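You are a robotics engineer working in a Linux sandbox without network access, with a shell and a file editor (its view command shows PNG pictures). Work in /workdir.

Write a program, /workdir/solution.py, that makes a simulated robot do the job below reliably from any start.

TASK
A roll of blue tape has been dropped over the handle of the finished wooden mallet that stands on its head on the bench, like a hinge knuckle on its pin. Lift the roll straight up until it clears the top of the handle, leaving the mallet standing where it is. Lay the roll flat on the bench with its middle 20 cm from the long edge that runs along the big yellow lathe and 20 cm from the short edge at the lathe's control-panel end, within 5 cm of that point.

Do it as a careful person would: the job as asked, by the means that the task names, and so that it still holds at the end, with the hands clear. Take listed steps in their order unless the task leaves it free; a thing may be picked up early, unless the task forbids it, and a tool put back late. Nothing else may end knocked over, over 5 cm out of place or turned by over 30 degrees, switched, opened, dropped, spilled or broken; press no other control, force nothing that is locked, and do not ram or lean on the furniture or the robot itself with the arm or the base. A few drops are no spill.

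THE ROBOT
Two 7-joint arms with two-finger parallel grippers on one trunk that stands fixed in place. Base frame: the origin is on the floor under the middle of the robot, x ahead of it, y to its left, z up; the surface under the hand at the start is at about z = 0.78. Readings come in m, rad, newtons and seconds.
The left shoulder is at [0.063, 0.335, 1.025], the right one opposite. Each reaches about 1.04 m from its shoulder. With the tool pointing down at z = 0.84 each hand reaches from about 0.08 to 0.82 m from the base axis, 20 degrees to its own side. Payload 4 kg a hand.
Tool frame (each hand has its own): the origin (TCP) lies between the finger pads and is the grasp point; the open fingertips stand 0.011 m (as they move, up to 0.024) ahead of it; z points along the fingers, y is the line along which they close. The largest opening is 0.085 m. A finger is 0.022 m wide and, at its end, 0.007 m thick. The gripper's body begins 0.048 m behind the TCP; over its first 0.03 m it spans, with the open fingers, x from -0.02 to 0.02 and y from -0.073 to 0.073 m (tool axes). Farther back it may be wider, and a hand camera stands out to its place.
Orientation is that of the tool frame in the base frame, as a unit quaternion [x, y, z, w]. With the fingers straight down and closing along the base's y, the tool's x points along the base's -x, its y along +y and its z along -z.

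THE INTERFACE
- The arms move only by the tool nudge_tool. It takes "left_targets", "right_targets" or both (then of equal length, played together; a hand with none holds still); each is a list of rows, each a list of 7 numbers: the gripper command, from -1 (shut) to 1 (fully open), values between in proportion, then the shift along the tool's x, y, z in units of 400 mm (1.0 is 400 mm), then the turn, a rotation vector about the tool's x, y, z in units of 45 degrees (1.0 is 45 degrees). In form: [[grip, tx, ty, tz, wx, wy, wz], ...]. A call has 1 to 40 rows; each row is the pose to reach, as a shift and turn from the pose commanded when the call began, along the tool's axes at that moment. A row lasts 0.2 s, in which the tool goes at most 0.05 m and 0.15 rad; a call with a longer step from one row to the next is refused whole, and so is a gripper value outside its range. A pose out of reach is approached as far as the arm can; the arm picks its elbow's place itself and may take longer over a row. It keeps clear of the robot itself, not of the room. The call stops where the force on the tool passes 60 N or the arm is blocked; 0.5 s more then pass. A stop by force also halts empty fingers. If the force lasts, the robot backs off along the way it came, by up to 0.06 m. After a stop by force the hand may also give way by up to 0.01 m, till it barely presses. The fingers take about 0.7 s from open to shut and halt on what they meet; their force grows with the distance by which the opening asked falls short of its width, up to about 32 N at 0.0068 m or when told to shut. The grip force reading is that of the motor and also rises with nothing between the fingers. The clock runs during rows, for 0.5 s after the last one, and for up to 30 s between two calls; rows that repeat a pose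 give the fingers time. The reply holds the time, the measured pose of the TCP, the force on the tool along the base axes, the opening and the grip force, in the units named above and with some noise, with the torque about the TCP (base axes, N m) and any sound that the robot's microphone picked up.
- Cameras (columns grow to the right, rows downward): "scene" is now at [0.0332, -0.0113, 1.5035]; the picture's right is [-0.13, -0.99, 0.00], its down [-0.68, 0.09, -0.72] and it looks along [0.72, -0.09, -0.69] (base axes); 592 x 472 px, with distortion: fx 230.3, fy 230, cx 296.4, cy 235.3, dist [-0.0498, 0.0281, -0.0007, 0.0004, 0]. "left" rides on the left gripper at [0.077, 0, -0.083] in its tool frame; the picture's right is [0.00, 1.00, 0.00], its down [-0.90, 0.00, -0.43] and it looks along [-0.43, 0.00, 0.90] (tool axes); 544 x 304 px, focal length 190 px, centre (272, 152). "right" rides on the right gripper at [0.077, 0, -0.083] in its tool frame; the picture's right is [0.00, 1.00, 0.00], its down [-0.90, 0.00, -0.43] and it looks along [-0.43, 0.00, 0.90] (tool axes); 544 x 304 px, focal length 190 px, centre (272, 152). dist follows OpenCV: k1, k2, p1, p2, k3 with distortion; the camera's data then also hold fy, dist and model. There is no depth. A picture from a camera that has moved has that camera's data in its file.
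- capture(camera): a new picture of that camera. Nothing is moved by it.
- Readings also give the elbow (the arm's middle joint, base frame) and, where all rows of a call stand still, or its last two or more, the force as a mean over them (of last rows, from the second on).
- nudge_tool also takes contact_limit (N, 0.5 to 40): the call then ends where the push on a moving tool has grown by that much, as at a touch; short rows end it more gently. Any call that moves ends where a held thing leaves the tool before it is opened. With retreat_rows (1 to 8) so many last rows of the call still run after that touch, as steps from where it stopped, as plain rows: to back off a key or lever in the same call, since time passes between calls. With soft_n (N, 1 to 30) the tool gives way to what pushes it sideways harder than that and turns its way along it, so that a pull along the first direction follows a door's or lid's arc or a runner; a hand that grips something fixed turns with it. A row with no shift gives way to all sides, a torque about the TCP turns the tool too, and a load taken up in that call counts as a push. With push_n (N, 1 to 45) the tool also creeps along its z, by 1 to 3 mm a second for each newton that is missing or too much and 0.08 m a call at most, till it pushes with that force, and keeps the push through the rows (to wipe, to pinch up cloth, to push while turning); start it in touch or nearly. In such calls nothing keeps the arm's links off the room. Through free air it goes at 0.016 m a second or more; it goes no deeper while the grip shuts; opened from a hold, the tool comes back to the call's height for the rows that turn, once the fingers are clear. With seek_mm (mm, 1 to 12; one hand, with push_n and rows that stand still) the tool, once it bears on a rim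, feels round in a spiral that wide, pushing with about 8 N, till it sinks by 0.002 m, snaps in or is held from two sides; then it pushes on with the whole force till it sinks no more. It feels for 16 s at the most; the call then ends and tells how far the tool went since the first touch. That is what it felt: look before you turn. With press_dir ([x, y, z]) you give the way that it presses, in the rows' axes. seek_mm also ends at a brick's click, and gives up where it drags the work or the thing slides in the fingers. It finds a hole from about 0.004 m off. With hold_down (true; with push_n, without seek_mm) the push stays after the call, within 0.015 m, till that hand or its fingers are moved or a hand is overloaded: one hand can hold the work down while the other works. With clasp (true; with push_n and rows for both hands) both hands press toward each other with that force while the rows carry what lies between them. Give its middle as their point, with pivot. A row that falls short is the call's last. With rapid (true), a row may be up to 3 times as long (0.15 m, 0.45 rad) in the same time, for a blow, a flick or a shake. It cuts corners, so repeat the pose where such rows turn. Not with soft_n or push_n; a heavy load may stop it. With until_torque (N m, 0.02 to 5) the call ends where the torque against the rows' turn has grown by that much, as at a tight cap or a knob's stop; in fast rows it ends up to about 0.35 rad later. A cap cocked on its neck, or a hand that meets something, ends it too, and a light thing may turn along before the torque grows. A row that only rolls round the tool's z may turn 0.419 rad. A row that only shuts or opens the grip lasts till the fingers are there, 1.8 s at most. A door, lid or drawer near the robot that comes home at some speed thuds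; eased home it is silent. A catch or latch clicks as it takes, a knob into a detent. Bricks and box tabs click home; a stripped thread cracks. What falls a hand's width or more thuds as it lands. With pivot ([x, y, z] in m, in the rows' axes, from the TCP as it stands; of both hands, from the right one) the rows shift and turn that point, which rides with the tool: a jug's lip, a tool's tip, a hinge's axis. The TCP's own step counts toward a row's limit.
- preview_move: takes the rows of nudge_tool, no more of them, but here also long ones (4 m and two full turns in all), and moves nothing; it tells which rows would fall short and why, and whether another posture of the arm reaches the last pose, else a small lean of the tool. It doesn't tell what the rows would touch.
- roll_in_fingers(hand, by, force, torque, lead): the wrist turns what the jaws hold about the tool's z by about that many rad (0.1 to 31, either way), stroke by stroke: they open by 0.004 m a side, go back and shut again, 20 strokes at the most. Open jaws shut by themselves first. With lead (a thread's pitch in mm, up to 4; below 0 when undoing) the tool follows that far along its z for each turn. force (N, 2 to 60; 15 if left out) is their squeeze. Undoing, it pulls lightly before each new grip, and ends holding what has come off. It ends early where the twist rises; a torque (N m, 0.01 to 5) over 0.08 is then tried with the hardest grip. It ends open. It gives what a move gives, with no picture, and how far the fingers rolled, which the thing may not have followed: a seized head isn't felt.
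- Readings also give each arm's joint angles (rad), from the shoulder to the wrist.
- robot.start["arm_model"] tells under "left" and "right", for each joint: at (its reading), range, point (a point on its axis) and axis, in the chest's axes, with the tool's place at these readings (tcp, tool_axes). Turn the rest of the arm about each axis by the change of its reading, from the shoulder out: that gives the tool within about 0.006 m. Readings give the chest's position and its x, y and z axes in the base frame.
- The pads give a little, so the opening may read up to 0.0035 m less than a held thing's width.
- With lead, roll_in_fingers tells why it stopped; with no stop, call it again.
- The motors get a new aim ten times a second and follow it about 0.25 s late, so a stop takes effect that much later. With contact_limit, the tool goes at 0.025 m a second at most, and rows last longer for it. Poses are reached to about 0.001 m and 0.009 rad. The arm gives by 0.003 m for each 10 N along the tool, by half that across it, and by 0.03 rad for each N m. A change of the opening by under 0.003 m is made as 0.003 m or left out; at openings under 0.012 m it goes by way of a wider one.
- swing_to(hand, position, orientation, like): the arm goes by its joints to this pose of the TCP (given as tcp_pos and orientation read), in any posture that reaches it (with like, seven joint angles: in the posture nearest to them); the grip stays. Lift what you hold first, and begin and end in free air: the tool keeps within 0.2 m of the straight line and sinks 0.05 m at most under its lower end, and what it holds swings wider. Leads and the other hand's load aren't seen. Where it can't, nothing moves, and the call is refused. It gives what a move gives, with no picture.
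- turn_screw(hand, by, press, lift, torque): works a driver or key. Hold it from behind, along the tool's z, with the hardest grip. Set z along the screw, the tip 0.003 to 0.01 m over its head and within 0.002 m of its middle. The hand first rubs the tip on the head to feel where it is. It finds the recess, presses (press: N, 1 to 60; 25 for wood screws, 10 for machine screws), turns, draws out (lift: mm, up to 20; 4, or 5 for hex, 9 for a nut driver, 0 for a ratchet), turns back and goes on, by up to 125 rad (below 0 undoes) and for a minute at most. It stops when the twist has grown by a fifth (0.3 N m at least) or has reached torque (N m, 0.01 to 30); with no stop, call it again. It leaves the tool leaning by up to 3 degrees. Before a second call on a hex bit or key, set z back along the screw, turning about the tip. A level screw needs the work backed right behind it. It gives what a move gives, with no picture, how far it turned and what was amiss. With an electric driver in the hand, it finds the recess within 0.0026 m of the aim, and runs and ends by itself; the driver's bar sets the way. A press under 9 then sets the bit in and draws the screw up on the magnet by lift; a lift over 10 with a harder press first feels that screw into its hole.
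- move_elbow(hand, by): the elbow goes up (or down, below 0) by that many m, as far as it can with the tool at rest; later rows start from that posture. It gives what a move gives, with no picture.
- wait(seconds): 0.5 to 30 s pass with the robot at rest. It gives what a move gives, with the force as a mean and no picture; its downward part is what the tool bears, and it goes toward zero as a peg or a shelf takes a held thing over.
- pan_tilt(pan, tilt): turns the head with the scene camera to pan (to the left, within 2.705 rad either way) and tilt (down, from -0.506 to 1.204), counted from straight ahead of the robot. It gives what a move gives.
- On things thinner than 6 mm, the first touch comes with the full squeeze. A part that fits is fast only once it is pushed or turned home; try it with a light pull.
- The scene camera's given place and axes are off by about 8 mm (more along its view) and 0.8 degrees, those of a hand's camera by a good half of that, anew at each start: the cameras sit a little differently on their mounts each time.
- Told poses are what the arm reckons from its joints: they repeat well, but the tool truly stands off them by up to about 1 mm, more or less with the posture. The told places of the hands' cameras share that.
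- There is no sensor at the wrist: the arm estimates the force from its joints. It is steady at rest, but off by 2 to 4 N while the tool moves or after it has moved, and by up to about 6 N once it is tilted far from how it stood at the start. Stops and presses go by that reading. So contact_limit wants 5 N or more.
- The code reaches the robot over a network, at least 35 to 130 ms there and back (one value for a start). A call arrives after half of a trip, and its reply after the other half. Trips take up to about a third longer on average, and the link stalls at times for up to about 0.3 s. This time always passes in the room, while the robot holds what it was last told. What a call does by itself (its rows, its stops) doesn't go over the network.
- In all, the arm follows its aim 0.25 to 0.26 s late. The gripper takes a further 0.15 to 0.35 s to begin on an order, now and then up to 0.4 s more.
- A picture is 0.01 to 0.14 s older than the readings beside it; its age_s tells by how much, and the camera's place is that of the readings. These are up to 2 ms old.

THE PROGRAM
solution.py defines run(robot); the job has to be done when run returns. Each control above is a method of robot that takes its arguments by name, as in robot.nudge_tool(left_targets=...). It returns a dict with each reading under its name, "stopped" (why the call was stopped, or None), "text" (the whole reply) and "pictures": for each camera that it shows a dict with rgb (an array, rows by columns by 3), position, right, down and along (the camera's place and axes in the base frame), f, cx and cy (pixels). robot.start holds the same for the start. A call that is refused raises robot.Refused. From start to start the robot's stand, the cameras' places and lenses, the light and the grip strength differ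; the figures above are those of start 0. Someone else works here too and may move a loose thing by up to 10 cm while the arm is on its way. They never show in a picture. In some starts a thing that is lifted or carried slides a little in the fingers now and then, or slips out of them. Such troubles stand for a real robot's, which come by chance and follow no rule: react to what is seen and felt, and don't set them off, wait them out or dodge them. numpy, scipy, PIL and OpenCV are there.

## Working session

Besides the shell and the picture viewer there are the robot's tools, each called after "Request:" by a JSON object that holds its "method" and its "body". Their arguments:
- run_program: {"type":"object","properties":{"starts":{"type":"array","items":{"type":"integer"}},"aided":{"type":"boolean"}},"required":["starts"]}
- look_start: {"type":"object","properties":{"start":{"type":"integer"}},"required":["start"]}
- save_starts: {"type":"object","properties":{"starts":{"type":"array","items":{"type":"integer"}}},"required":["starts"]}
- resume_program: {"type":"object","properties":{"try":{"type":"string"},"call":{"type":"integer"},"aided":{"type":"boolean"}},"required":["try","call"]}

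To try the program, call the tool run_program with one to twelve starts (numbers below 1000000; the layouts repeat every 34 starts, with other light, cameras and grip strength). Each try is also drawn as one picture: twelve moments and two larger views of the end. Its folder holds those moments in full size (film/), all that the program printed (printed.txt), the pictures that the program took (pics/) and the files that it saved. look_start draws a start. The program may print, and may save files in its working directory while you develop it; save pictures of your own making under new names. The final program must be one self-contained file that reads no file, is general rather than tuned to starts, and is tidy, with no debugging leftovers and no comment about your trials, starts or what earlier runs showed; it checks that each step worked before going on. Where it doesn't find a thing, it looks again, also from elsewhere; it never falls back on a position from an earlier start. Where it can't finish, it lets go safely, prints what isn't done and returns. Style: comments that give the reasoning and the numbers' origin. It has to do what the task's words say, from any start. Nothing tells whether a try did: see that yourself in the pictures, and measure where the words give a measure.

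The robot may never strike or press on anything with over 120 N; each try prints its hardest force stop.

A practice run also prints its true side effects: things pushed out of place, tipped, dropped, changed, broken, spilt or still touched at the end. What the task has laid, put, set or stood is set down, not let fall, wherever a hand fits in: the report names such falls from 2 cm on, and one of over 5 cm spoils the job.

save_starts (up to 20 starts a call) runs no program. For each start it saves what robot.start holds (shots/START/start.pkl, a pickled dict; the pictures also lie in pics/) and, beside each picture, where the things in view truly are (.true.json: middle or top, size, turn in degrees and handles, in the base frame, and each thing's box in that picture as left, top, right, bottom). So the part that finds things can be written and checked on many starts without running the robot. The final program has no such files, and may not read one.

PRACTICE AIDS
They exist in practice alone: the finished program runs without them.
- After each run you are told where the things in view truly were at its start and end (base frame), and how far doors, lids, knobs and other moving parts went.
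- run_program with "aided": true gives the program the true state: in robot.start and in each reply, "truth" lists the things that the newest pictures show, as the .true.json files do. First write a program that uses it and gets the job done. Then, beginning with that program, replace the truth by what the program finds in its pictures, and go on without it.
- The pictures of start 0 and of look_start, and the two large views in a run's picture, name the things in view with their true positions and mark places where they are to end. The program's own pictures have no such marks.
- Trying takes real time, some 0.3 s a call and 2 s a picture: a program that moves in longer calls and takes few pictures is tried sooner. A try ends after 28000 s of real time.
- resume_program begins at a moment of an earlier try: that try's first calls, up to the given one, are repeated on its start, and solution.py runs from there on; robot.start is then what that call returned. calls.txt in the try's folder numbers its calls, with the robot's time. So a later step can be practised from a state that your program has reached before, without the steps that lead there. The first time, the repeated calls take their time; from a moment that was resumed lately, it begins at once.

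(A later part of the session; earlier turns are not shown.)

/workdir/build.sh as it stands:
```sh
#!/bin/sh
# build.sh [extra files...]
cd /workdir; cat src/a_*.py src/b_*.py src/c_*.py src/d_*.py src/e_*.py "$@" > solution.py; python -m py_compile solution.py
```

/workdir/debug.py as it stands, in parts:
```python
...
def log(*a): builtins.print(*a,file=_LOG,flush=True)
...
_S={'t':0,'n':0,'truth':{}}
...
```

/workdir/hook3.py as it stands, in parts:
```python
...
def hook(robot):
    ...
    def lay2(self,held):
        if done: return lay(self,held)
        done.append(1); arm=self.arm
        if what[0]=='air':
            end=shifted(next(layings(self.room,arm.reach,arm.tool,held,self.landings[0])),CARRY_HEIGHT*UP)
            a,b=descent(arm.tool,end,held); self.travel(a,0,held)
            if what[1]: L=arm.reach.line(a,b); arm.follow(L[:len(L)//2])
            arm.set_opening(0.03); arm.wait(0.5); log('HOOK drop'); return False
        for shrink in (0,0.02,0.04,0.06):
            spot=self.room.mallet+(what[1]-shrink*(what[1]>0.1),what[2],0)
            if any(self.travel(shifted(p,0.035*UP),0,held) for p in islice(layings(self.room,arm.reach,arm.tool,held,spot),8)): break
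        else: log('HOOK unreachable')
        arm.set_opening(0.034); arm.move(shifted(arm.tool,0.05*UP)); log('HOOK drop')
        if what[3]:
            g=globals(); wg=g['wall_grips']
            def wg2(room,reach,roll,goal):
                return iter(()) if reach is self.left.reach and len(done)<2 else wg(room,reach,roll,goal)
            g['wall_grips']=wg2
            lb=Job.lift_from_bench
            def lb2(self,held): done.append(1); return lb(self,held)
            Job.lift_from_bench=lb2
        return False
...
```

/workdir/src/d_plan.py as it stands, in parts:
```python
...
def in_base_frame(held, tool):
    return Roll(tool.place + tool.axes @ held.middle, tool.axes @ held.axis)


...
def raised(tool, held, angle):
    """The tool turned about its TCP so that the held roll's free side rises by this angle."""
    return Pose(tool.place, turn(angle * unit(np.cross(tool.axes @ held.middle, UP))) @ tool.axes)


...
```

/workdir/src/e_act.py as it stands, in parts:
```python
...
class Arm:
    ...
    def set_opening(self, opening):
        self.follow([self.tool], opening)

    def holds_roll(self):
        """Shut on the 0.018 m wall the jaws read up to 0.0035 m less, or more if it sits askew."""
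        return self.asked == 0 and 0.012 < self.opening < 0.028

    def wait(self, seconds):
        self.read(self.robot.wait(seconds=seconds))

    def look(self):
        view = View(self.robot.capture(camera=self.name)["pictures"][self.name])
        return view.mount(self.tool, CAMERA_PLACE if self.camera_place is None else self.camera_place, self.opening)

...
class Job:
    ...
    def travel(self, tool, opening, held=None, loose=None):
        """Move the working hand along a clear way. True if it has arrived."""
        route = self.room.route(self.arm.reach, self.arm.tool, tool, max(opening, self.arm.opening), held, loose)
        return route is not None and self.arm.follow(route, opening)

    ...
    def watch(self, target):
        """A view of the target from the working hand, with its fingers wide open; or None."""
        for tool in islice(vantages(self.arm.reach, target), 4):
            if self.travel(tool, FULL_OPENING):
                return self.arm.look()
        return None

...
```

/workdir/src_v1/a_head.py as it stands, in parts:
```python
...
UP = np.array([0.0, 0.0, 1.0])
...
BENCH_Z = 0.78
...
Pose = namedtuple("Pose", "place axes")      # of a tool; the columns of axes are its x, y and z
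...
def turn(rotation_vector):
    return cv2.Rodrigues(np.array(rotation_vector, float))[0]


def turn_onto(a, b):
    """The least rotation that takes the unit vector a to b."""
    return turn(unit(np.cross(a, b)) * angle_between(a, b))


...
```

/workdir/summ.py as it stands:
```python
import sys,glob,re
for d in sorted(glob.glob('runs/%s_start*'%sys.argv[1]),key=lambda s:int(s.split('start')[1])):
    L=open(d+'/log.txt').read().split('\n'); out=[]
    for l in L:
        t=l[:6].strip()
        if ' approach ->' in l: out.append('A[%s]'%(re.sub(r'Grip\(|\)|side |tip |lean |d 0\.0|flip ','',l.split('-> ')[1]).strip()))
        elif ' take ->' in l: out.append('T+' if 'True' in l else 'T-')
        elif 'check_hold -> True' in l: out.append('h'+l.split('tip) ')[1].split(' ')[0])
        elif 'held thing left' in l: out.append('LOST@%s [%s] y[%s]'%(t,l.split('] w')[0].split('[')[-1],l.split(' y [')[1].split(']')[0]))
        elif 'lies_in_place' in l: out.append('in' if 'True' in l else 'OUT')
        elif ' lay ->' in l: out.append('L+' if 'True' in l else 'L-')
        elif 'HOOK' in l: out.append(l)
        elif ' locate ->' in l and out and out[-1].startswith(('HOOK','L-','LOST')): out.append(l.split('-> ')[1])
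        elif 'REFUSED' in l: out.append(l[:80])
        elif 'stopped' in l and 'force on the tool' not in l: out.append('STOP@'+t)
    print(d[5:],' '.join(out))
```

```bash
cd /workdir && sed -i 's/held,self.landings\[0\])),CARRY/held,self.goal)),CARRY/' hook3.py && ./build.sh debug.py hook3.py
```

```text
(no output)
```

Request:
{"method": "run_program", "body": {"starts": [54,62,70,78], "aided": true}}

```text
start 54: the program ran to its end; ended at 85 s after 68 calls; force stops 0; side effects: masking tape on the floor; masking tape was dropped, not set down; picture: runs/022_start54/film.png
truly, at the start (base frame, m): masking tape middle [0.58, -0.07, 0.91], turned -90.0 degrees; turning bench top [0.76, -0.445, 0.78], turned -90.0 degrees; finished carving mallet middle [0.58, -0.07, 0.92], turned -90.0 degrees; centre punch middle [0.567, -0.328, 0.786], turned -86.0 degrees
truly, at the end (base frame, m): turning bench top [0.76, -0.445, 0.78], turned -90.0 degrees; finished carving mallet middle [0.58, -0.07, 0.92], turned -90.0 degrees; bench brush middle [0.58, -0.89, 0.819], turned -90.0 degrees; slipstone middle [0.6, -0.68, 0.786], turned -10.0 degrees; hammer handle middle [0.661, -0.9, 0.796], turned -1.0 degrees; coarse sanding block middle [0.58, -0.54, 0.795], turned -94.0 degrees; wax stick middle [0.73, -0.68, 0.791], turned -65.0 degrees
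truly, parts that move: tool rest lock lever turns from 0 (shut) to 90 (open) degrees: 0 at the start, 0 to 0 on the way, 0 at the end; tool rest turns from -25 (shut) to 25 (open) degrees: 0 at the start, 0 to 0 on the way, 0 at the end; tool rest post slides from -24 (shut) to 25 (open) mm: -0 at the start, -0 to -0 on the way, -0 at the end; direction knob turns from -30 (shut) to 30 (open) degrees: -30 at the start, -30 to -30 on the way, -30 at the end; banjo lock lever turns from 0 (shut) to 50 (open) degrees: -0 at the start, -0 to -0 on the way, -0 at the end; stop button slides from 0 (shut) to 4 (open) mm: -0 at the start, -0 to -0 on the way, -0 at the end; caliper leg turns from 0 (shut) to 45 (open) degrees: 0 at the start, 0 to 0 on the way, 0 at the end; left bench drawer slides from 0 (shut) to 340 (open) mm: 0 at the start, 0 to 0 on the way, 0 at the end
The roll has slipped from the fingers; looking for it.
Not done: the roll is nowhere to be seen on the bench.

start 62: the program ran to its end; ended at 66 s after 49 calls; force stops 0; side effects: none; picture: runs/022_start62/film.png
truly, at the start (base frame, m): masking tape middle [0.58, -0.02, 0.91], turned -90.0 degrees; turning bench top [0.76, -0.395, 0.78], turned -90.0 degrees; finished carving mallet middle [0.58, -0.02, 0.92], turned -90.0 degrees
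truly, at the end (base frame, m): masking tape middle [0.795, 0.027, 0.792], turned -11.0 degrees; turning bench top [0.76, -0.395, 0.78], turned -90.0 degrees; finished carving mallet middle [0.579, -0.02, 0.92], turned -89.0 degrees; tool rest lock lever middle [1.034, -0.05, 0.981], turned to 0.0 degrees (shut 0.0, open 90.0); tool rest middle [1.106, -0.047, 1.098], turned to -0.0 degrees (shut -25.0, open 25.0); tool rest post middle [1.093, -0.05, 0.993], slid to -0.0 (shut -0.024, open 0.025); stop button middle [1.084, 0.282, 1.085], slid to -0.0 (shut 0.0, open 0.004); banjo lock lever middle [1.023, -0.14, 0.895], turned to -0.0 degrees (shut 0.0, open 50.0)
truly, parts that move: tool rest lock lever turns from 0 (shut) to 90 (open) degrees: 0 at the start, 0 to 0 on the way, 0 at the end; tool rest turns from -25 (shut) to 25 (open) degrees: 0 at the start, 0 to 0 on the way, -0 at the end; tool rest post slides from -24 (shut) to 25 (open) mm: -0 at the start, -0 to -0 on the way, -0 at the end; banjo lock lever turns from 0 (shut) to 50 (open) degrees: -0 at the start, -0 to -0 on the way, -0 at the end; caliper leg turns from 0 (shut) to 45 (open) degrees: 0 at the start, 0 to 0 on the way, 0 at the end; left bench drawer slides from 0 (shut) to 340 (open) mm: 0 at the start, 0 to 0 on the way, 0 at the end; tool rest banjo slides from -30 (shut) to 70 (open) mm: -0 at the start, -0 to -0 on the way, -0 at the end; stop button slides from 0 (shut) to 4 (open) mm: -0 at the start, -0 to -0 on the way, -0 at the end
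The roll has slipped from the fingers; looking for it.
The roll lies flat at its place.

start 70: the program ran to its end; ended at 81 s after 61 calls; force stops 0; side effects: none; picture: runs/022_start70/film.png
truly, at the start (base frame, m): masking tape middle [0.53, -0.02, 0.91], turned -90.0 degrees; turning bench top [0.71, -0.395, 0.78], turned -90.0 degrees; finished carving mallet middle [0.53, -0.02, 0.92], turned -90.0 degrees
truly, at the end (base frame, m): masking tape middle [0.747, 0.03, 0.792], turned 74.0 degrees; turning bench top [0.71, -0.395, 0.78], turned -90.0 degrees; finished carving mallet middle [0.526, -0.022, 0.92], turned -87.0 degrees; tool rest lock lever middle [0.984, -0.05, 0.981], turned to 0.0 degrees (shut 0.0, open 90.0); tool rest middle [1.056, -0.047, 1.098], turned to -0.0 degrees (shut -25.0, open 25.0); tool rest post middle [1.043, -0.05, 0.993], slid to -0.0 (shut -0.024, open 0.025); stop button middle [1.034, 0.282, 1.085], slid to -0.0 (shut 0.0, open 0.004); banjo lock lever middle [0.973, -0.14, 0.895], turned to -0.0 degrees (shut 0.0, open 50.0); coarse sanding block middle [0.53, -0.49, 0.795], turned -94.0 degrees; start button middle [1.034, 0.335, 1.085], slid to -0.0 (shut 0.0, open 0.004)
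truly, parts that move: tool rest lock lever turns from 0 (shut) to 90 (open) degrees: 0 at the start, 0 to 0 on the way, 0 at the end; tool rest turns from -25 (shut) to 25 (open) degrees: 0 at the start, 0 to 0 on the way, -0 at the end; tool rest post slides from -24 (shut) to 25 (open) mm: -0 at the start, -0 to -0 on the way, -0 at the end; direction knob turns from -30 (shut) to 30 (open) degrees: -30 at the start, -30 to -30 on the way, -30 at the end; stop button slides from 0 (shut) to 4 (open) mm: -0 at the start, -0 to -0 on the way, -0 at the end; banjo lock lever turns from 0 (shut) to 50 (open) degrees: -0 at the start, -0 to -0 on the way, -0 at the end; belt cover hand nut turns from 0 (shut) to 360 (open) degrees: 0 at the start, 0 to 0 on the way, 0 at the end; caliper leg turns from 0 (shut) to 45 (open) degrees: 0 at the start, 0 to 0 on the way, 0 at the end
The roll has slipped from the fingers; looking for it.
The roll has slipped from the fingers; looking for it.
The roll lies flat at its place.

start 78: the program ran to its end; ended at 85 s after 66 calls; force stops 0; side effects: masking tape tipped; masking tape on the floor; masking tape was dropped, not set down; masking tape does not stay where it was left; picture: runs/022_start78/film.png
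truly, at the start (base frame, m): masking tape middle [0.53, -0.02, 0.91], turned -90.0 degrees; turning bench top [0.71, -0.395, 0.78], turned -90.0 degrees; finished carving mallet middle [0.53, -0.02, 0.92], turned -90.0 degrees
truly, at the end (base frame, m): turning bench top [0.71, -0.395, 0.78], turned -90.0 degrees; finished carving mallet middle [0.529, -0.021, 0.92], turned -90.0 degrees; bench brush middle [0.53, -0.84, 0.819], turned -90.0 degrees; slipstone middle [0.55, -0.63, 0.786], turned -10.0 degrees; hammer handle middle [0.611, -0.85, 0.796], turned -1.0 degrees; coarse sanding block middle [0.53, -0.49, 0.795], turned -94.0 degrees; hammer head middle [0.71, -0.78, 0.81], turned -82.0 degrees; wax stick middle [0.68, -0.63, 0.791], turned -65.0 degrees
truly, parts that move: tool rest lock lever turns from 0 (shut) to 90 (open) degrees: 0 at the start, 0 to 0 on the way, -0 at the end; tool rest turns from -25 (shut) to 25 (open) degrees: 0 at the start, 0 to 0 on the way, 0 at the end; tool rest post slides from -24 (shut) to 25 (open) mm: -0 at the start, -0 to -0 on the way, -0 at the end; direction knob turns from -30 (shut) to 30 (open) degrees: -30 at the start, -30 to -30 on the way, -30 at the end; stop button slides from 0 (shut) to 4 (open) mm: -0 at the start, -0 to -0 on the way, -0 at the end; banjo lock lever turns from 0 (shut) to 50 (open) degrees: -0 at the start, -0 to 0.1 on the way, 0.1 at the end; caliper leg turns from 0 (shut) to 45 (open) degrees: 0 at the start, 0 to 0 on the way, 0 at the end; left bench drawer slides from 0 (shut) to 340 (open) mm: 0 at the start, 0 to 0 on the way, 0 at the end
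The roll has slipped from the fingers; looking for it.
Not done: the roll is nowhere to be seen on the bench.
```

```bash
cd /workdir; python summ.py 022; ./build.sh
```

```text
022_start54 A[80 22 20 15 0] T+ h12.4 HOOK drop
022_start62 A[100 22 20 15 0] T+ h10.7 HOOK drop Roll([0.747  0.1541 0.794 ] tilt 0.0)  A[80 0 20 22 0] T+ h18.8 h17.6 h17.9 h17.7 h17.8 L+ in in in
022_start70 A[80 22 20 15 0] T+ LOST@33.1 [0.527, 0.0348, 1.08] y[-0.16 -0.91  0.38] Roll([ 0.5424 -0.0224  0.9033] tilt 24.9)  A[62 8 20 15 0] T+ h10.9 HOOK drop Roll([ 0.795  -0.0953  0.7863] tilt 0.0)  A[60 0 35 15 0] T+ h8.9 h8.6 h9.0 h8.8 h8.9 L+ in in in
022_start78 A[80 22 20 15 0] T+ h11.9 HOOK drop
```

```bash
cd /workdir && cat > hook4.py <<'E'

import os
def hook(robot):
    s=int(os.getcwd().split('start')[-1]); rng=np.random.default_rng(s)
    combos=list(product((0,22,45),(0.035,0.024),(0.30,0.2))); order=list(rng.permutation(12))
    lay=Job.lay
    def lay2(self,held):
        if not order: return lay(self,held)
        arm=self.arm; tilt,op,h=combos[order.pop()]
        roll=in_base_frame(held,arm.tool); level=turn_onto(roll.axis*np.sign(roll.axis[2]),UP)@arm.tool.axes
        free=level@held.middle; level=turn((np.radians(-90)-np.arctan2(free[1],free[0]))*UP)@level
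        axes=raised(Pose(UP,level),held,np.radians(tilt)).axes
        spot=np.append((self.room.mallet+(0.12,0.02,0))[:2],BENCH_Z+h+0.02)
        if not self.travel(Pose(spot-axes@held.middle,axes),0,held): log('DROP unreachable'); return arm.holds_roll() and lay(self,held)
        arm.look(); T0=_S['truth'].get('mask'); arm.set_opening(op); arm.wait(0.5)
        arm.look(); T=_S['truth'].get('mask'); stuck=T and T['centre'][2]>0.95
        if stuck: arm.set_opening(0.04)
        arm.wait(1); self.watch(spot*(1,1,0)+BENCH_Z*UP); T=_S['truth'].get('mask')
        log('DROP',len(order),'tilt',tilt,'open',op,'h',h,'stuck',bool(stuck),'moved',T and (np.array(T['centre'])-T0['centre'])[:2].round(2),'flip',T and abs(T['tilt']-T0['tilt'])>100,T0['tilt'],T and T['tilt'])
        return False
    Job.lay=lay2
E
./build.sh debug.py hook4.py
```

```text
(no output)
```

Request:
{"method": "run_program", "body": {"starts": [63,64,65,66,67,68], "aided": true}}

```text
start 63: the program ran to its end; ended at 318 s after 258 calls; force stops 0; side effects: masking tape tipped; masking tape was dropped, not set down; picture: runs/023_start63/film.png
truly, at the start (base frame, m): masking tape middle [0.58, -0.02, 0.91], turned -90.0 degrees; turning bench top [0.76, -0.395, 0.78], turned -90.0 degrees; finished carving mallet middle [0.58, -0.02, 0.92], turned -90.0 degrees
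truly, at the end (base frame, m): masking tape middle [0.798, 0.032, 0.792], turned 67.0 degrees; turning bench top [0.76, -0.395, 0.78], turned -90.0 degrees; finished carving mallet middle [0.579, -0.02, 0.92], turned -90.0 degrees; tool rest lock lever middle [1.034, -0.05, 0.981], turned to 0.0 degrees (shut 0.0, open 90.0); tool rest middle [1.106, -0.047, 1.098], turned to -0.0 degrees (shut -25.0, open 25.0); tool rest post middle [1.093, -0.05, 0.993], slid to -0.0 (shut -0.024, open 0.025); stop button middle [1.084, 0.282, 1.085], slid to -0.0 (shut 0.0, open 0.004); banjo lock lever middle [1.023, -0.14, 0.895], turned to -0.0 degrees (shut 0.0, open 50.0)
truly, parts that move: tool rest lock lever turns from 0 (shut) to 90 (open) degrees: 0 at the start, 0 to 0 on the way, 0 at the end; tool rest turns from -25 (shut) to 25 (open) degrees: 0 at the start, 0 to 0 on the way, -0 at the end; tool rest post slides from -24 (shut) to 25 (open) mm: -0 at the start, -0 to -0 on the way, -0 at the end; banjo lock lever turns from 0 (shut) to 50 (open) degrees: -0 at the start, -0 to -0 on the way, -0 at the end; direction knob turns from -30 (shut) to 30 (open) degrees: -30 at the start, -30 to -30 on the way, -30 at the end; stop button slides from 0 (shut) to 4 (open) mm: -0 at the start, -0 to -0 on the way, -0 at the end; caliper leg turns from 0 (shut) to 45 (open) degrees: 0 at the start, 0 to 0 on the way, 0 at the end; left bench drawer slides from 0 (shut) to 340 (open) mm: 0 at the start, 0 to 0 on the way, 0 at the end
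The roll has slipped from the fingers; looking for it.
The roll has slipped from the fingers; looking for it.
The roll has slipped from the fingers; looking for it.
The roll has slipped from the fingers; looking for it.
The roll has slipped from the fingers; looking for it.
The roll has slipped from the fingers; looking for it.
The roll has slipped from the fingers; looking for it.
The roll has slipped from the fingers; looking for it.
The roll has slipped from the fingers; looking for it.
The roll has slipped from the fingers; looking for it.
The roll has slipped from the fingers; looking for it.
The roll has slipped from the fingers; looking for it.
The roll lies flat at its place.

start 64: the program ran to its end; ended at 282 s after 244 calls; force stops 0; side effects: masking tape tipped; masking tape on the floor; masking tape was dropped, not set down; picture: runs/023_start64/film.png
truly, at the start (base frame, m): masking tape middle [0.58, -0.02, 0.91], turned -90.0 degrees; turning bench top [0.76, -0.395, 0.78], turned -90.0 degrees; finished carving mallet middle [0.58, -0.02, 0.92], turned -90.0 degrees
truly, at the end (base frame, m): turning bench top [0.76, -0.395, 0.78], turned -90.0 degrees; finished carving mallet middle [0.58, -0.02, 0.92], turned -90.0 degrees; bench brush middle [0.58, -0.84, 0.819], turned -90.0 degrees; slipstone middle [0.6, -0.63, 0.786], turned -10.0 degrees; hammer handle middle [0.661, -0.85, 0.796], turned -1.0 degrees; coarse sanding block middle [0.58, -0.49, 0.795], turned -94.0 degrees
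truly, parts that move: tool rest lock lever turns from 0 (shut) to 90 (open) degrees: 0 at the start, 0 to 0 on the way, 0 at the end; tool rest turns from -25 (shut) to 25 (open) degrees: 0 at the start, 0 to 0 on the way, -0 at the end; tool rest post slides from -24 (shut) to 25 (open) mm: -0 at the start, -0 to -0 on the way, -0 at the end; banjo lock lever turns from 0 (shut) to 50 (open) degrees: -0 at the start, -0 to -0 on the way, -0 at the end; caliper leg turns from 0 (shut) to 45 (open) degrees: 0 at the start, 0 to 0 on the way, 0 at the end; left bench drawer slides from 0 (shut) to 340 (open) mm: 0 at the start, 0 to 0 on the way, 0 at the end; belt cover hand nut turns from 0 (shut) to 360 (open) degrees: 0 at the start, 0 to 0 on the way, 0 at the end; tool rest banjo slides from -30 (shut) to 70 (open) mm: 0 at the start, 0 to 0 on the way, 0 at the end
The roll has slipped from the fingers; looking for it.
The roll has slipped from the fingers; looking for it.
The roll has slipped from the fingers; looking for it.
The roll has slipped from the fingers; looking for it.
The roll has slipped from the fingers; looking for it.
The roll has slipped from the fingers; looking for it.
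The roll has slipped from the fingers; looking for it.
The roll has slipped from the fingers; looking for it.
The roll has slipped from the fingers; looking for it.
The roll has slipped from the fingers; looking for it.
Not done: the roll is nowhere to be seen on the bench.

start 65: the program ran to its end; ended at 307 s after 252 calls; force stops 0; side effects: masking tape tipped; masking tape was dropped, not set down; picture: runs/023_start65/film.png
truly, at the start (base frame, m): masking tape middle [0.58, -0.02, 0.91], turned -90.0 degrees; turning bench top [0.76, -0.395, 0.78], turned -90.0 degrees; finished carving mallet middle [0.58, -0.02, 0.92], turned -90.0 degrees
truly, at the end (base frame, m): masking tape middle [0.794, 0.028, 0.792], turned -104.0 degrees; turning bench top [0.76, -0.395, 0.78], turned -90.0 degrees; finished carving mallet middle [0.57, -0.024, 0.92], turned -98.0 degrees; tool rest lock lever middle [1.034, -0.05, 0.981], turned to 0.0 degrees (shut 0.0, open 90.0); tool rest middle [1.106, -0.047, 1.098], turned to -0.0 degrees (shut -25.0, open 25.0); tool rest post middle [1.093, -0.05, 0.993], slid to -0.0 (shut -0.024, open 0.025); direction knob middle [1.068, 0.292, 1.187], turned to -30.0 degrees (shut -30.0, open 30.0); stop button middle [1.084, 0.282, 1.085], slid to -0.0 (shut 0.0, open 0.004); banjo lock lever middle [1.023, -0.14, 0.895], turned to -0.0 degrees (shut 0.0, open 50.0)
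truly, parts that move: tool rest lock lever turns from 0 (shut) to 90 (open) degrees: 0 at the start, 0 to 0 on the way, 0 at the end; tool rest turns from -25 (shut) to 25 (open) degrees: 0 at the start, 0 to 0 on the way, -0 at the end; tool rest post slides from -24 (shut) to 25 (open) mm: -0 at the start, -0 to -0 on the way, -0 at the end; direction knob turns from -30 (shut) to 30 (open) degrees: -30 at the start, -30 to -30 on the way, -30 at the end; stop button slides from 0 (shut) to 4 (open) mm: -0 at the start, -0 to -0 on the way, -0 at the end; banjo lock lever turns from 0 (shut) to 50 (open) degrees: -0 at the start, -0 to -0 on the way, -0 at the end; start button slides from 0 (shut) to 4 (open) mm: -0 at the start, -0 to -0 on the way, -0 at the end; caliper leg turns from 0 (shut) to 45 (open) degrees: 0 at the start, 0 to 0 on the way, 0 at the end
The roll has slipped from the fingers; looking for it.
The roll has slipped from the fingers; looking for it.
The roll has slipped from the fingers; looking for it.
The roll has slipped from the fingers; looking for it.
The roll has slipped from the fingers; looking for it.
The roll has slipped from the fingers; looking for it.
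The roll has slipped from the fingers; looking for it.
The roll has slipped from the fingers; looking for it.
The roll has slipped from the fingers; looking for it.
The roll has slipped from the fingers; looking for it.
The roll has slipped from the fingers; looking for it.
The roll has slipped from the fingers; looking for it.
The roll lies flat at its place.

start 66: the program ran to its end; ended at 274 s after 234 calls; force stops 0; side effects: masking tape was dropped, not set down; picture: runs/023_start66/film.png
truly, at the start (base frame, m): masking tape middle [0.58, -0.02, 0.91], turned -90.0 degrees; turning bench top [0.76, -0.395, 0.78], turned -90.0 degrees; finished carving mallet middle [0.58, -0.02, 0.92], turned -90.0 degrees
truly, at the end (base frame, m): masking tape middle [0.798, 0.03, 0.792], turned -125.0 degrees; turning bench top [0.76, -0.395, 0.78], turned -90.0 degrees; finished carving mallet middle [0.58, -0.02, 0.92], turned -90.0 degrees; tool rest lock lever middle [1.034, -0.05, 0.981], turned to 0.0 degrees (shut 0.0, open 90.0); tool rest middle [1.106, -0.047, 1.098], turned to 0.0 degrees (shut -25.0, open 25.0); tool rest post middle [1.093, -0.05, 0.993], slid to -0.0 (shut -0.024, open 0.025); direction knob middle [1.068, 0.292, 1.187], turned to -30.0 degrees (shut -30.0, open 30.0); stop button middle [1.084, 0.282, 1.085], slid to -0.0 (shut 0.0, open 0.004); banjo lock lever middle [1.023, -0.14, 0.895], turned to -0.0 degrees (shut 0.0, open 50.0)
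truly, parts that move: tool rest lock lever turns from 0 (shut) to 90 (open) degrees: 0 at the start, 0 to 0 on the way, 0 at the end; tool rest turns from -25 (shut) to 25 (open) degrees: 0 at the start, 0 to 0 on the way, 0 at the end; tool rest post slides from -24 (shut) to 25 (open) mm: -0 at the start, -0 to -0 on the way, -0 at the end; banjo lock lever turns from 0 (shut) to 50 (open) degrees: -0 at the start, -0 to -0 on the way, -0 at the end; caliper leg turns from 0 (shut) to 45 (open) degrees: 0 at the start, 0 to 0 on the way, 0 at the end; left bench drawer slides from 0 (shut) to 340 (open) mm: 0 at the start, 0 to 0 on the way, 0 at the end; belt cover hand nut turns from 0 (shut) to 360 (open) degrees: 0 at the start, 0 to 0 on the way, -0 at the end; tool rest banjo slides from -30 (shut) to 70 (open) mm: -0 at the start, -0 to -0 on the way, -0 at the end
The roll has slipped from the fingers; looking for it.
The roll has slipped from the fingers; looking for it.
The roll has slipped from the fingers; looking for it.
The roll has slipped from the fingers; looking for it.
The roll has slipped from the fingers; looking for it.
The roll has slipped from the fingers; looking for it.
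The roll has slipped from the fingers; looking for it.
The roll has slipped from the fingers; looking for it.
The roll has slipped from the fingers; looking for it.
The roll has slipped from the fingers; looking for it.
The roll has slipped from the fingers; looking for it.
The roll has slipped from the fingers; looking for it.
The roll lies flat at its place.

start 67: the program ran to its end; ended at 76 s after 48 calls; force stops 0; side effects: none; picture: runs/023_start67/film.png
truly, at the start (base frame, m): masking tape middle [0.58, -0.02, 0.91], turned -90.0 degrees; turning bench top [0.76, -0.395, 0.78], turned -90.0 degrees; finished carving mallet middle [0.58, -0.02, 0.92], turned -90.0 degrees
truly, at the end (base frame, m): masking tape middle [0.797, 0.03, 0.792], turned -36.0 degrees; turning bench top [0.76, -0.395, 0.78], turned -90.0 degrees; finished carving mallet middle [0.58, -0.02, 0.92], turned -90.0 degrees; tool rest lock lever middle [1.034, -0.05, 0.981], turned to 0.0 degrees (shut 0.0, open 90.0); tool rest middle [1.106, -0.047, 1.098], turned to 0.0 degrees (shut -25.0, open 25.0); tool rest post middle [1.093, -0.05, 0.993], slid to -0.0 (shut -0.024, open 0.025); direction knob middle [1.068, 0.292, 1.187], turned to -30.0 degrees (shut -30.0, open 30.0); stop button middle [1.084, 0.282, 1.085], slid to -0.0 (shut 0.0, open 0.004); banjo lock lever middle [1.023, -0.14, 0.895], turned to -0.0 degrees (shut 0.0, open 50.0)
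truly, parts that move: tool rest lock lever turns from 0 (shut) to 90 (open) degrees: 0 at the start, 0 to 0 on the way, 0 at the end; tool rest turns from -25 (shut) to 25 (open) degrees: 0 at the start, 0 to 0 on the way, 0 at the end; tool rest post slides from -24 (shut) to 25 (open) mm: -0 at the start, -0 to -0 on the way, -0 at the end; direction knob turns from -30 (shut) to 30 (open) degrees: -30 at the start, -30 to -30 on the way, -30 at the end; stop button slides from 0 (shut) to 4 (open) mm: -0 at the start, -0 to -0 on the way, -0 at the end; banjo lock lever turns from 0 (shut) to 50 (open) degrees: -0 at the start, -0 to -0 on the way, -0 at the end; start button slides from 0 (shut) to 4 (open) mm: -0 at the start, -0 to -0 on the way, -0 at the end; caliper leg turns from 0 (shut) to 45 (open) degrees: 0 at the start, 0 to 0 on the way, 0 at the end
The roll has slipped from the fingers; looking for it.
The roll lies flat at its place.

start 68: the program ran to its end; ended at 96 s after 73 calls; force stops 0; side effects: masking tape on the floor; masking tape was dropped, not set down; picture: runs/023_start68/film.png
truly, at the start (base frame, m): masking tape middle [0.53, -0.07, 0.91], turned -90.0 degrees; turning bench top [0.71, -0.445, 0.78], turned -90.0 degrees; finished carving mallet middle [0.53, -0.07, 0.92], turned -90.0 degrees
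truly, at the end (base frame, m): masking tape middle [0.638, 0.326, 0.012], turned -87.0 degrees; turning bench top [0.71, -0.445, 0.78], turned -90.0 degrees; finished carving mallet middle [0.53, -0.07, 0.92], turned -90.0 degrees; bench brush middle [0.53, -0.89, 0.819], turned -90.0 degrees; slipstone middle [0.55, -0.68, 0.786], turned -10.0 degrees; hammer handle middle [0.611, -0.9, 0.796], turned -1.0 degrees; coarse sanding block middle [0.53, -0.54, 0.795], turned -94.0 degrees; wax stick middle [0.68, -0.68, 0.791], turned -65.0 degrees; hammer head middle [0.71, -0.83, 0.81], turned -82.0 degrees
truly, parts that move: tool rest lock lever turns from 0 (shut) to 90 (open) degrees: 0 at the start, 0 to 0 on the way, 0 at the end; tool rest turns from -25 (shut) to 25 (open) degrees: 0 at the start, 0 to 0 on the way, -0 at the end; tool rest post slides from -24 (shut) to 25 (open) mm: -0 at the start, -0 to -0 on the way, -0 at the end; direction knob turns from -30 (shut) to 30 (open) degrees: -30 at the start, -30 to -30 on the way, -30 at the end; stop button slides from 0 (shut) to 4 (open) mm: -0 at the start, -0 to -0 on the way, -0 at the end; banjo lock lever turns from 0 (shut) to 50 (open) degrees: -0 at the start, -0 to -0 on the way, -0 at the end; start button slides from 0 (shut) to 4 (open) mm: -0 at the start, -0 to -0 on the way, -0 at the end; caliper leg turns from 0 (shut) to 45 (open) degrees: 0 at the start, 0 to 0 on the way, 0 at the end
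The roll has slipped from the fingers; looking for it.
Not done: the roll is nowhere to be seen on the bench.
```

```bash
cd /workdir; grep -H -E "DROP|held thing" runs/023_*/log.txt | sed 's/runs.023_start//; s/.log.txt//' | cut -c1-130; ./build.sh
```

```text
63:DROP 11 tilt 45 open 0.035 h 0.3 stuck False moved [-0.02  0.17] flip True 45 180
63:DROP 10 tilt 45 open 0.035 h 0.2 stuck False moved [-0.   -0.07] flip True 135 0
63:DROP 9 tilt 22 open 0.035 h 0.2 stuck False moved [-0.01 -0.02] flip False 22 0
63:DROP 8 tilt 22 open 0.024 h 0.3 stuck False moved [0.03 0.02] flip False 22 0
63:DROP 7 tilt 0 open 0.035 h 0.3 stuck False moved None flip None 0 None
63:DROP 6 tilt 22 open 0.035 h 0.3 stuck False moved [0.02 0.11] flip False 158 180
63:DROP 5 tilt 0 open 0.035 h 0.2 stuck False moved [0.01 0.16] flip False 180 90
63:DROP 4 tilt 0 open 0.024 h 0.3 stuck False moved [ 0.02 -0.03] flip True 1 180
63:DROP 3 tilt 45 open 0.024 h 0.2 stuck False moved [0.02 0.01] flip False 135 180
63:DROP 2 tilt 22 open 0.024 h 0.2 stuck False moved [-0.   -0.01] flip False 158 180
63:DROP 1 tilt 0 open 0.024 h 0.2 stuck False moved [0.16 0.08] flip False 179 180
63:DROP 0 tilt 45 open 0.024 h 0.3 stuck False moved [0.02 0.04] flip False 135 179
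64:DROP 11 tilt 0 open 0.024 h 0.2 stuck False moved [0.02 0.05] flip False 1 2
64:DROP 10 tilt 0 open 0.035 h 0.2 stuck False moved [0.12 0.07] flip False 1 0
64:DROP 9 tilt 22 open 0.024 h 0.2 stuck False moved [0.02 0.03] flip False 22 0
64:DROP 8 tilt 45 open 0.035 h 0.3 stuck False moved [-0.01  0.12] flip True 45 180
64:DROP 7 tilt 22 open 0.024 h 0.3 stuck False moved [ 0.01 -0.02] flip False 159 180
64:DROP 6 tilt 45 open 0.024 h 0.2 stuck False moved [-0.1   0.13] flip True 135 0
64:DROP 5 tilt 22 open 0.035 h 0.2 stuck False moved [-0.01 -0.02] flip False 22 0
64:DROP 4 tilt 45 open 0.024 h 0.3 stuck False moved [0.01 0.03] flip False 45 0
64:DROP 3 tilt 45 open 0.035 h 0.2 stuck False moved [0.02 0.17] flip True 45 180
64:DROP 2 tilt 22 open 0.035 h 0.3 stuck False moved [2.17 1.8 ] flip False 158 92
65:DROP 11 tilt 22 open 0.024 h 0.2 stuck False moved [-0.04  0.02] flip False 22 1
65:DROP 10 tilt 0 open 0.035 h 0.3 stuck False moved [-0.03 -0.01] flip False 1 0
65:DROP 9 tilt 0 open 0.024 h 0.2 stuck False moved [0.07 0.11] flip False 1 0
65:DROP 8 tilt 45 open 0.035 h 0.3 stuck False moved [0.1  0.14] flip True 45 180
65:DROP 7 tilt 22 open 0.035 h 0.2 stuck False moved [0.02 0.05] flip False 158 180
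65:DROP 6 tilt 22 open 0.024 h 0.3 stuck False moved [-0.01 -0.02] flip False 158 180
65:DROP 5 tilt 22 open 0.035 h 0.3 stuck False moved [ 0.   -0.11] flip True 158 0
65:DROP 4 tilt 0 open 0.024 h 0.3 stuck False moved [ 0.09 -0.04] flip True 0 180
65:DROP 3 tilt 45 open 0.035 h 0.2 stuck False moved [0.04 0.01] flip False 135 180
65:DROP 2 tilt 45 open 0.024 h 0.3 stuck False moved [0.07 0.16] flip True 135 0
65:DROP 1 tilt 0 open 0.035 h 0.2 stuck False moved [0.03 0.1 ] flip False 1 0
65:DROP 0 tilt 45 open 0.024 h 0.2 stuck False moved [0.13 0.06] flip True 45 180
66:DROP 11 tilt 45 open 0.024 h 0.3 stuck False moved [-0.01  0.21] flip True 48 180
66:  55.3       move left 6 [0.6944, 0.1518, 0.9462] w 0.0 F [0.7, -0.9, -1.0] j [ 0.5  0.7  0.4  1.3 -0.3  0.9  0.1] y [-0.15 -0.
66:DROP unreachable
66:DROP 9 tilt 0 open 0.024 h 0.3 stuck False moved [0.06 0.12] flip False 180 180
66:  87.2       move left 6 [0.7182, 0.0882, 1.0181] w 0.0 F [0.5, -1.0, 0.7] j [ 0.4  0.7  0.3  1.1 -0.4  1.   0. ] y [-0.11 -0.9
66:DROP unreachable
66:DROP 7 tilt 45 open 0.024 h 0.2 stuck True moved [0.01 0.01] flip False 135 180
66: 121.8       move left 6 [0.7021, 0.0485, 1.0685] w 0.0 F [1.0, -0.6, 0.3] j [ 0.4  0.6  0.1  1.  -0.3  1.1 -0.2] y [-0.1  -0.9
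66:DROP unreachable
66:DROP 5 tilt 45 open 0.035 h 0.3 stuck False moved [-0.03  0.16] flip True 134 0
66:DROP 4 tilt 0 open 0.035 h 0.3 stuck False moved [0.07 0.15] flip False 0 0
66:DROP 3 tilt 22 open 0.024 h 0.2 stuck False moved [-0.    0.02] flip False 22 0
66:DROP 2 tilt 22 open 0.035 h 0.2 stuck False moved [ 0. -0.] flip False 23 0
66:DROP 1 tilt 45 open 0.035 h 0.2 stuck False moved [-0.01  0.01] flip False 46 0
66:DROP 0 tilt 0 open 0.035 h 0.2 stuck False moved [0.07 0.12] flip False 3 0
67:  30.0       move left 10 [0.5581, 0.0313, 1.0548] w 0.0 F [0.6, 1.0, 1.8] j [ 0.7  0.3  0.2  1.6 -0.2  0.8 -0.6] y [ 0.16 -0.9
67:DROP unreachable
68:DROP 11 tilt 45 open 0.024 h 0.2 stuck False moved [0.02 0.2 ] flip True 45 180
```

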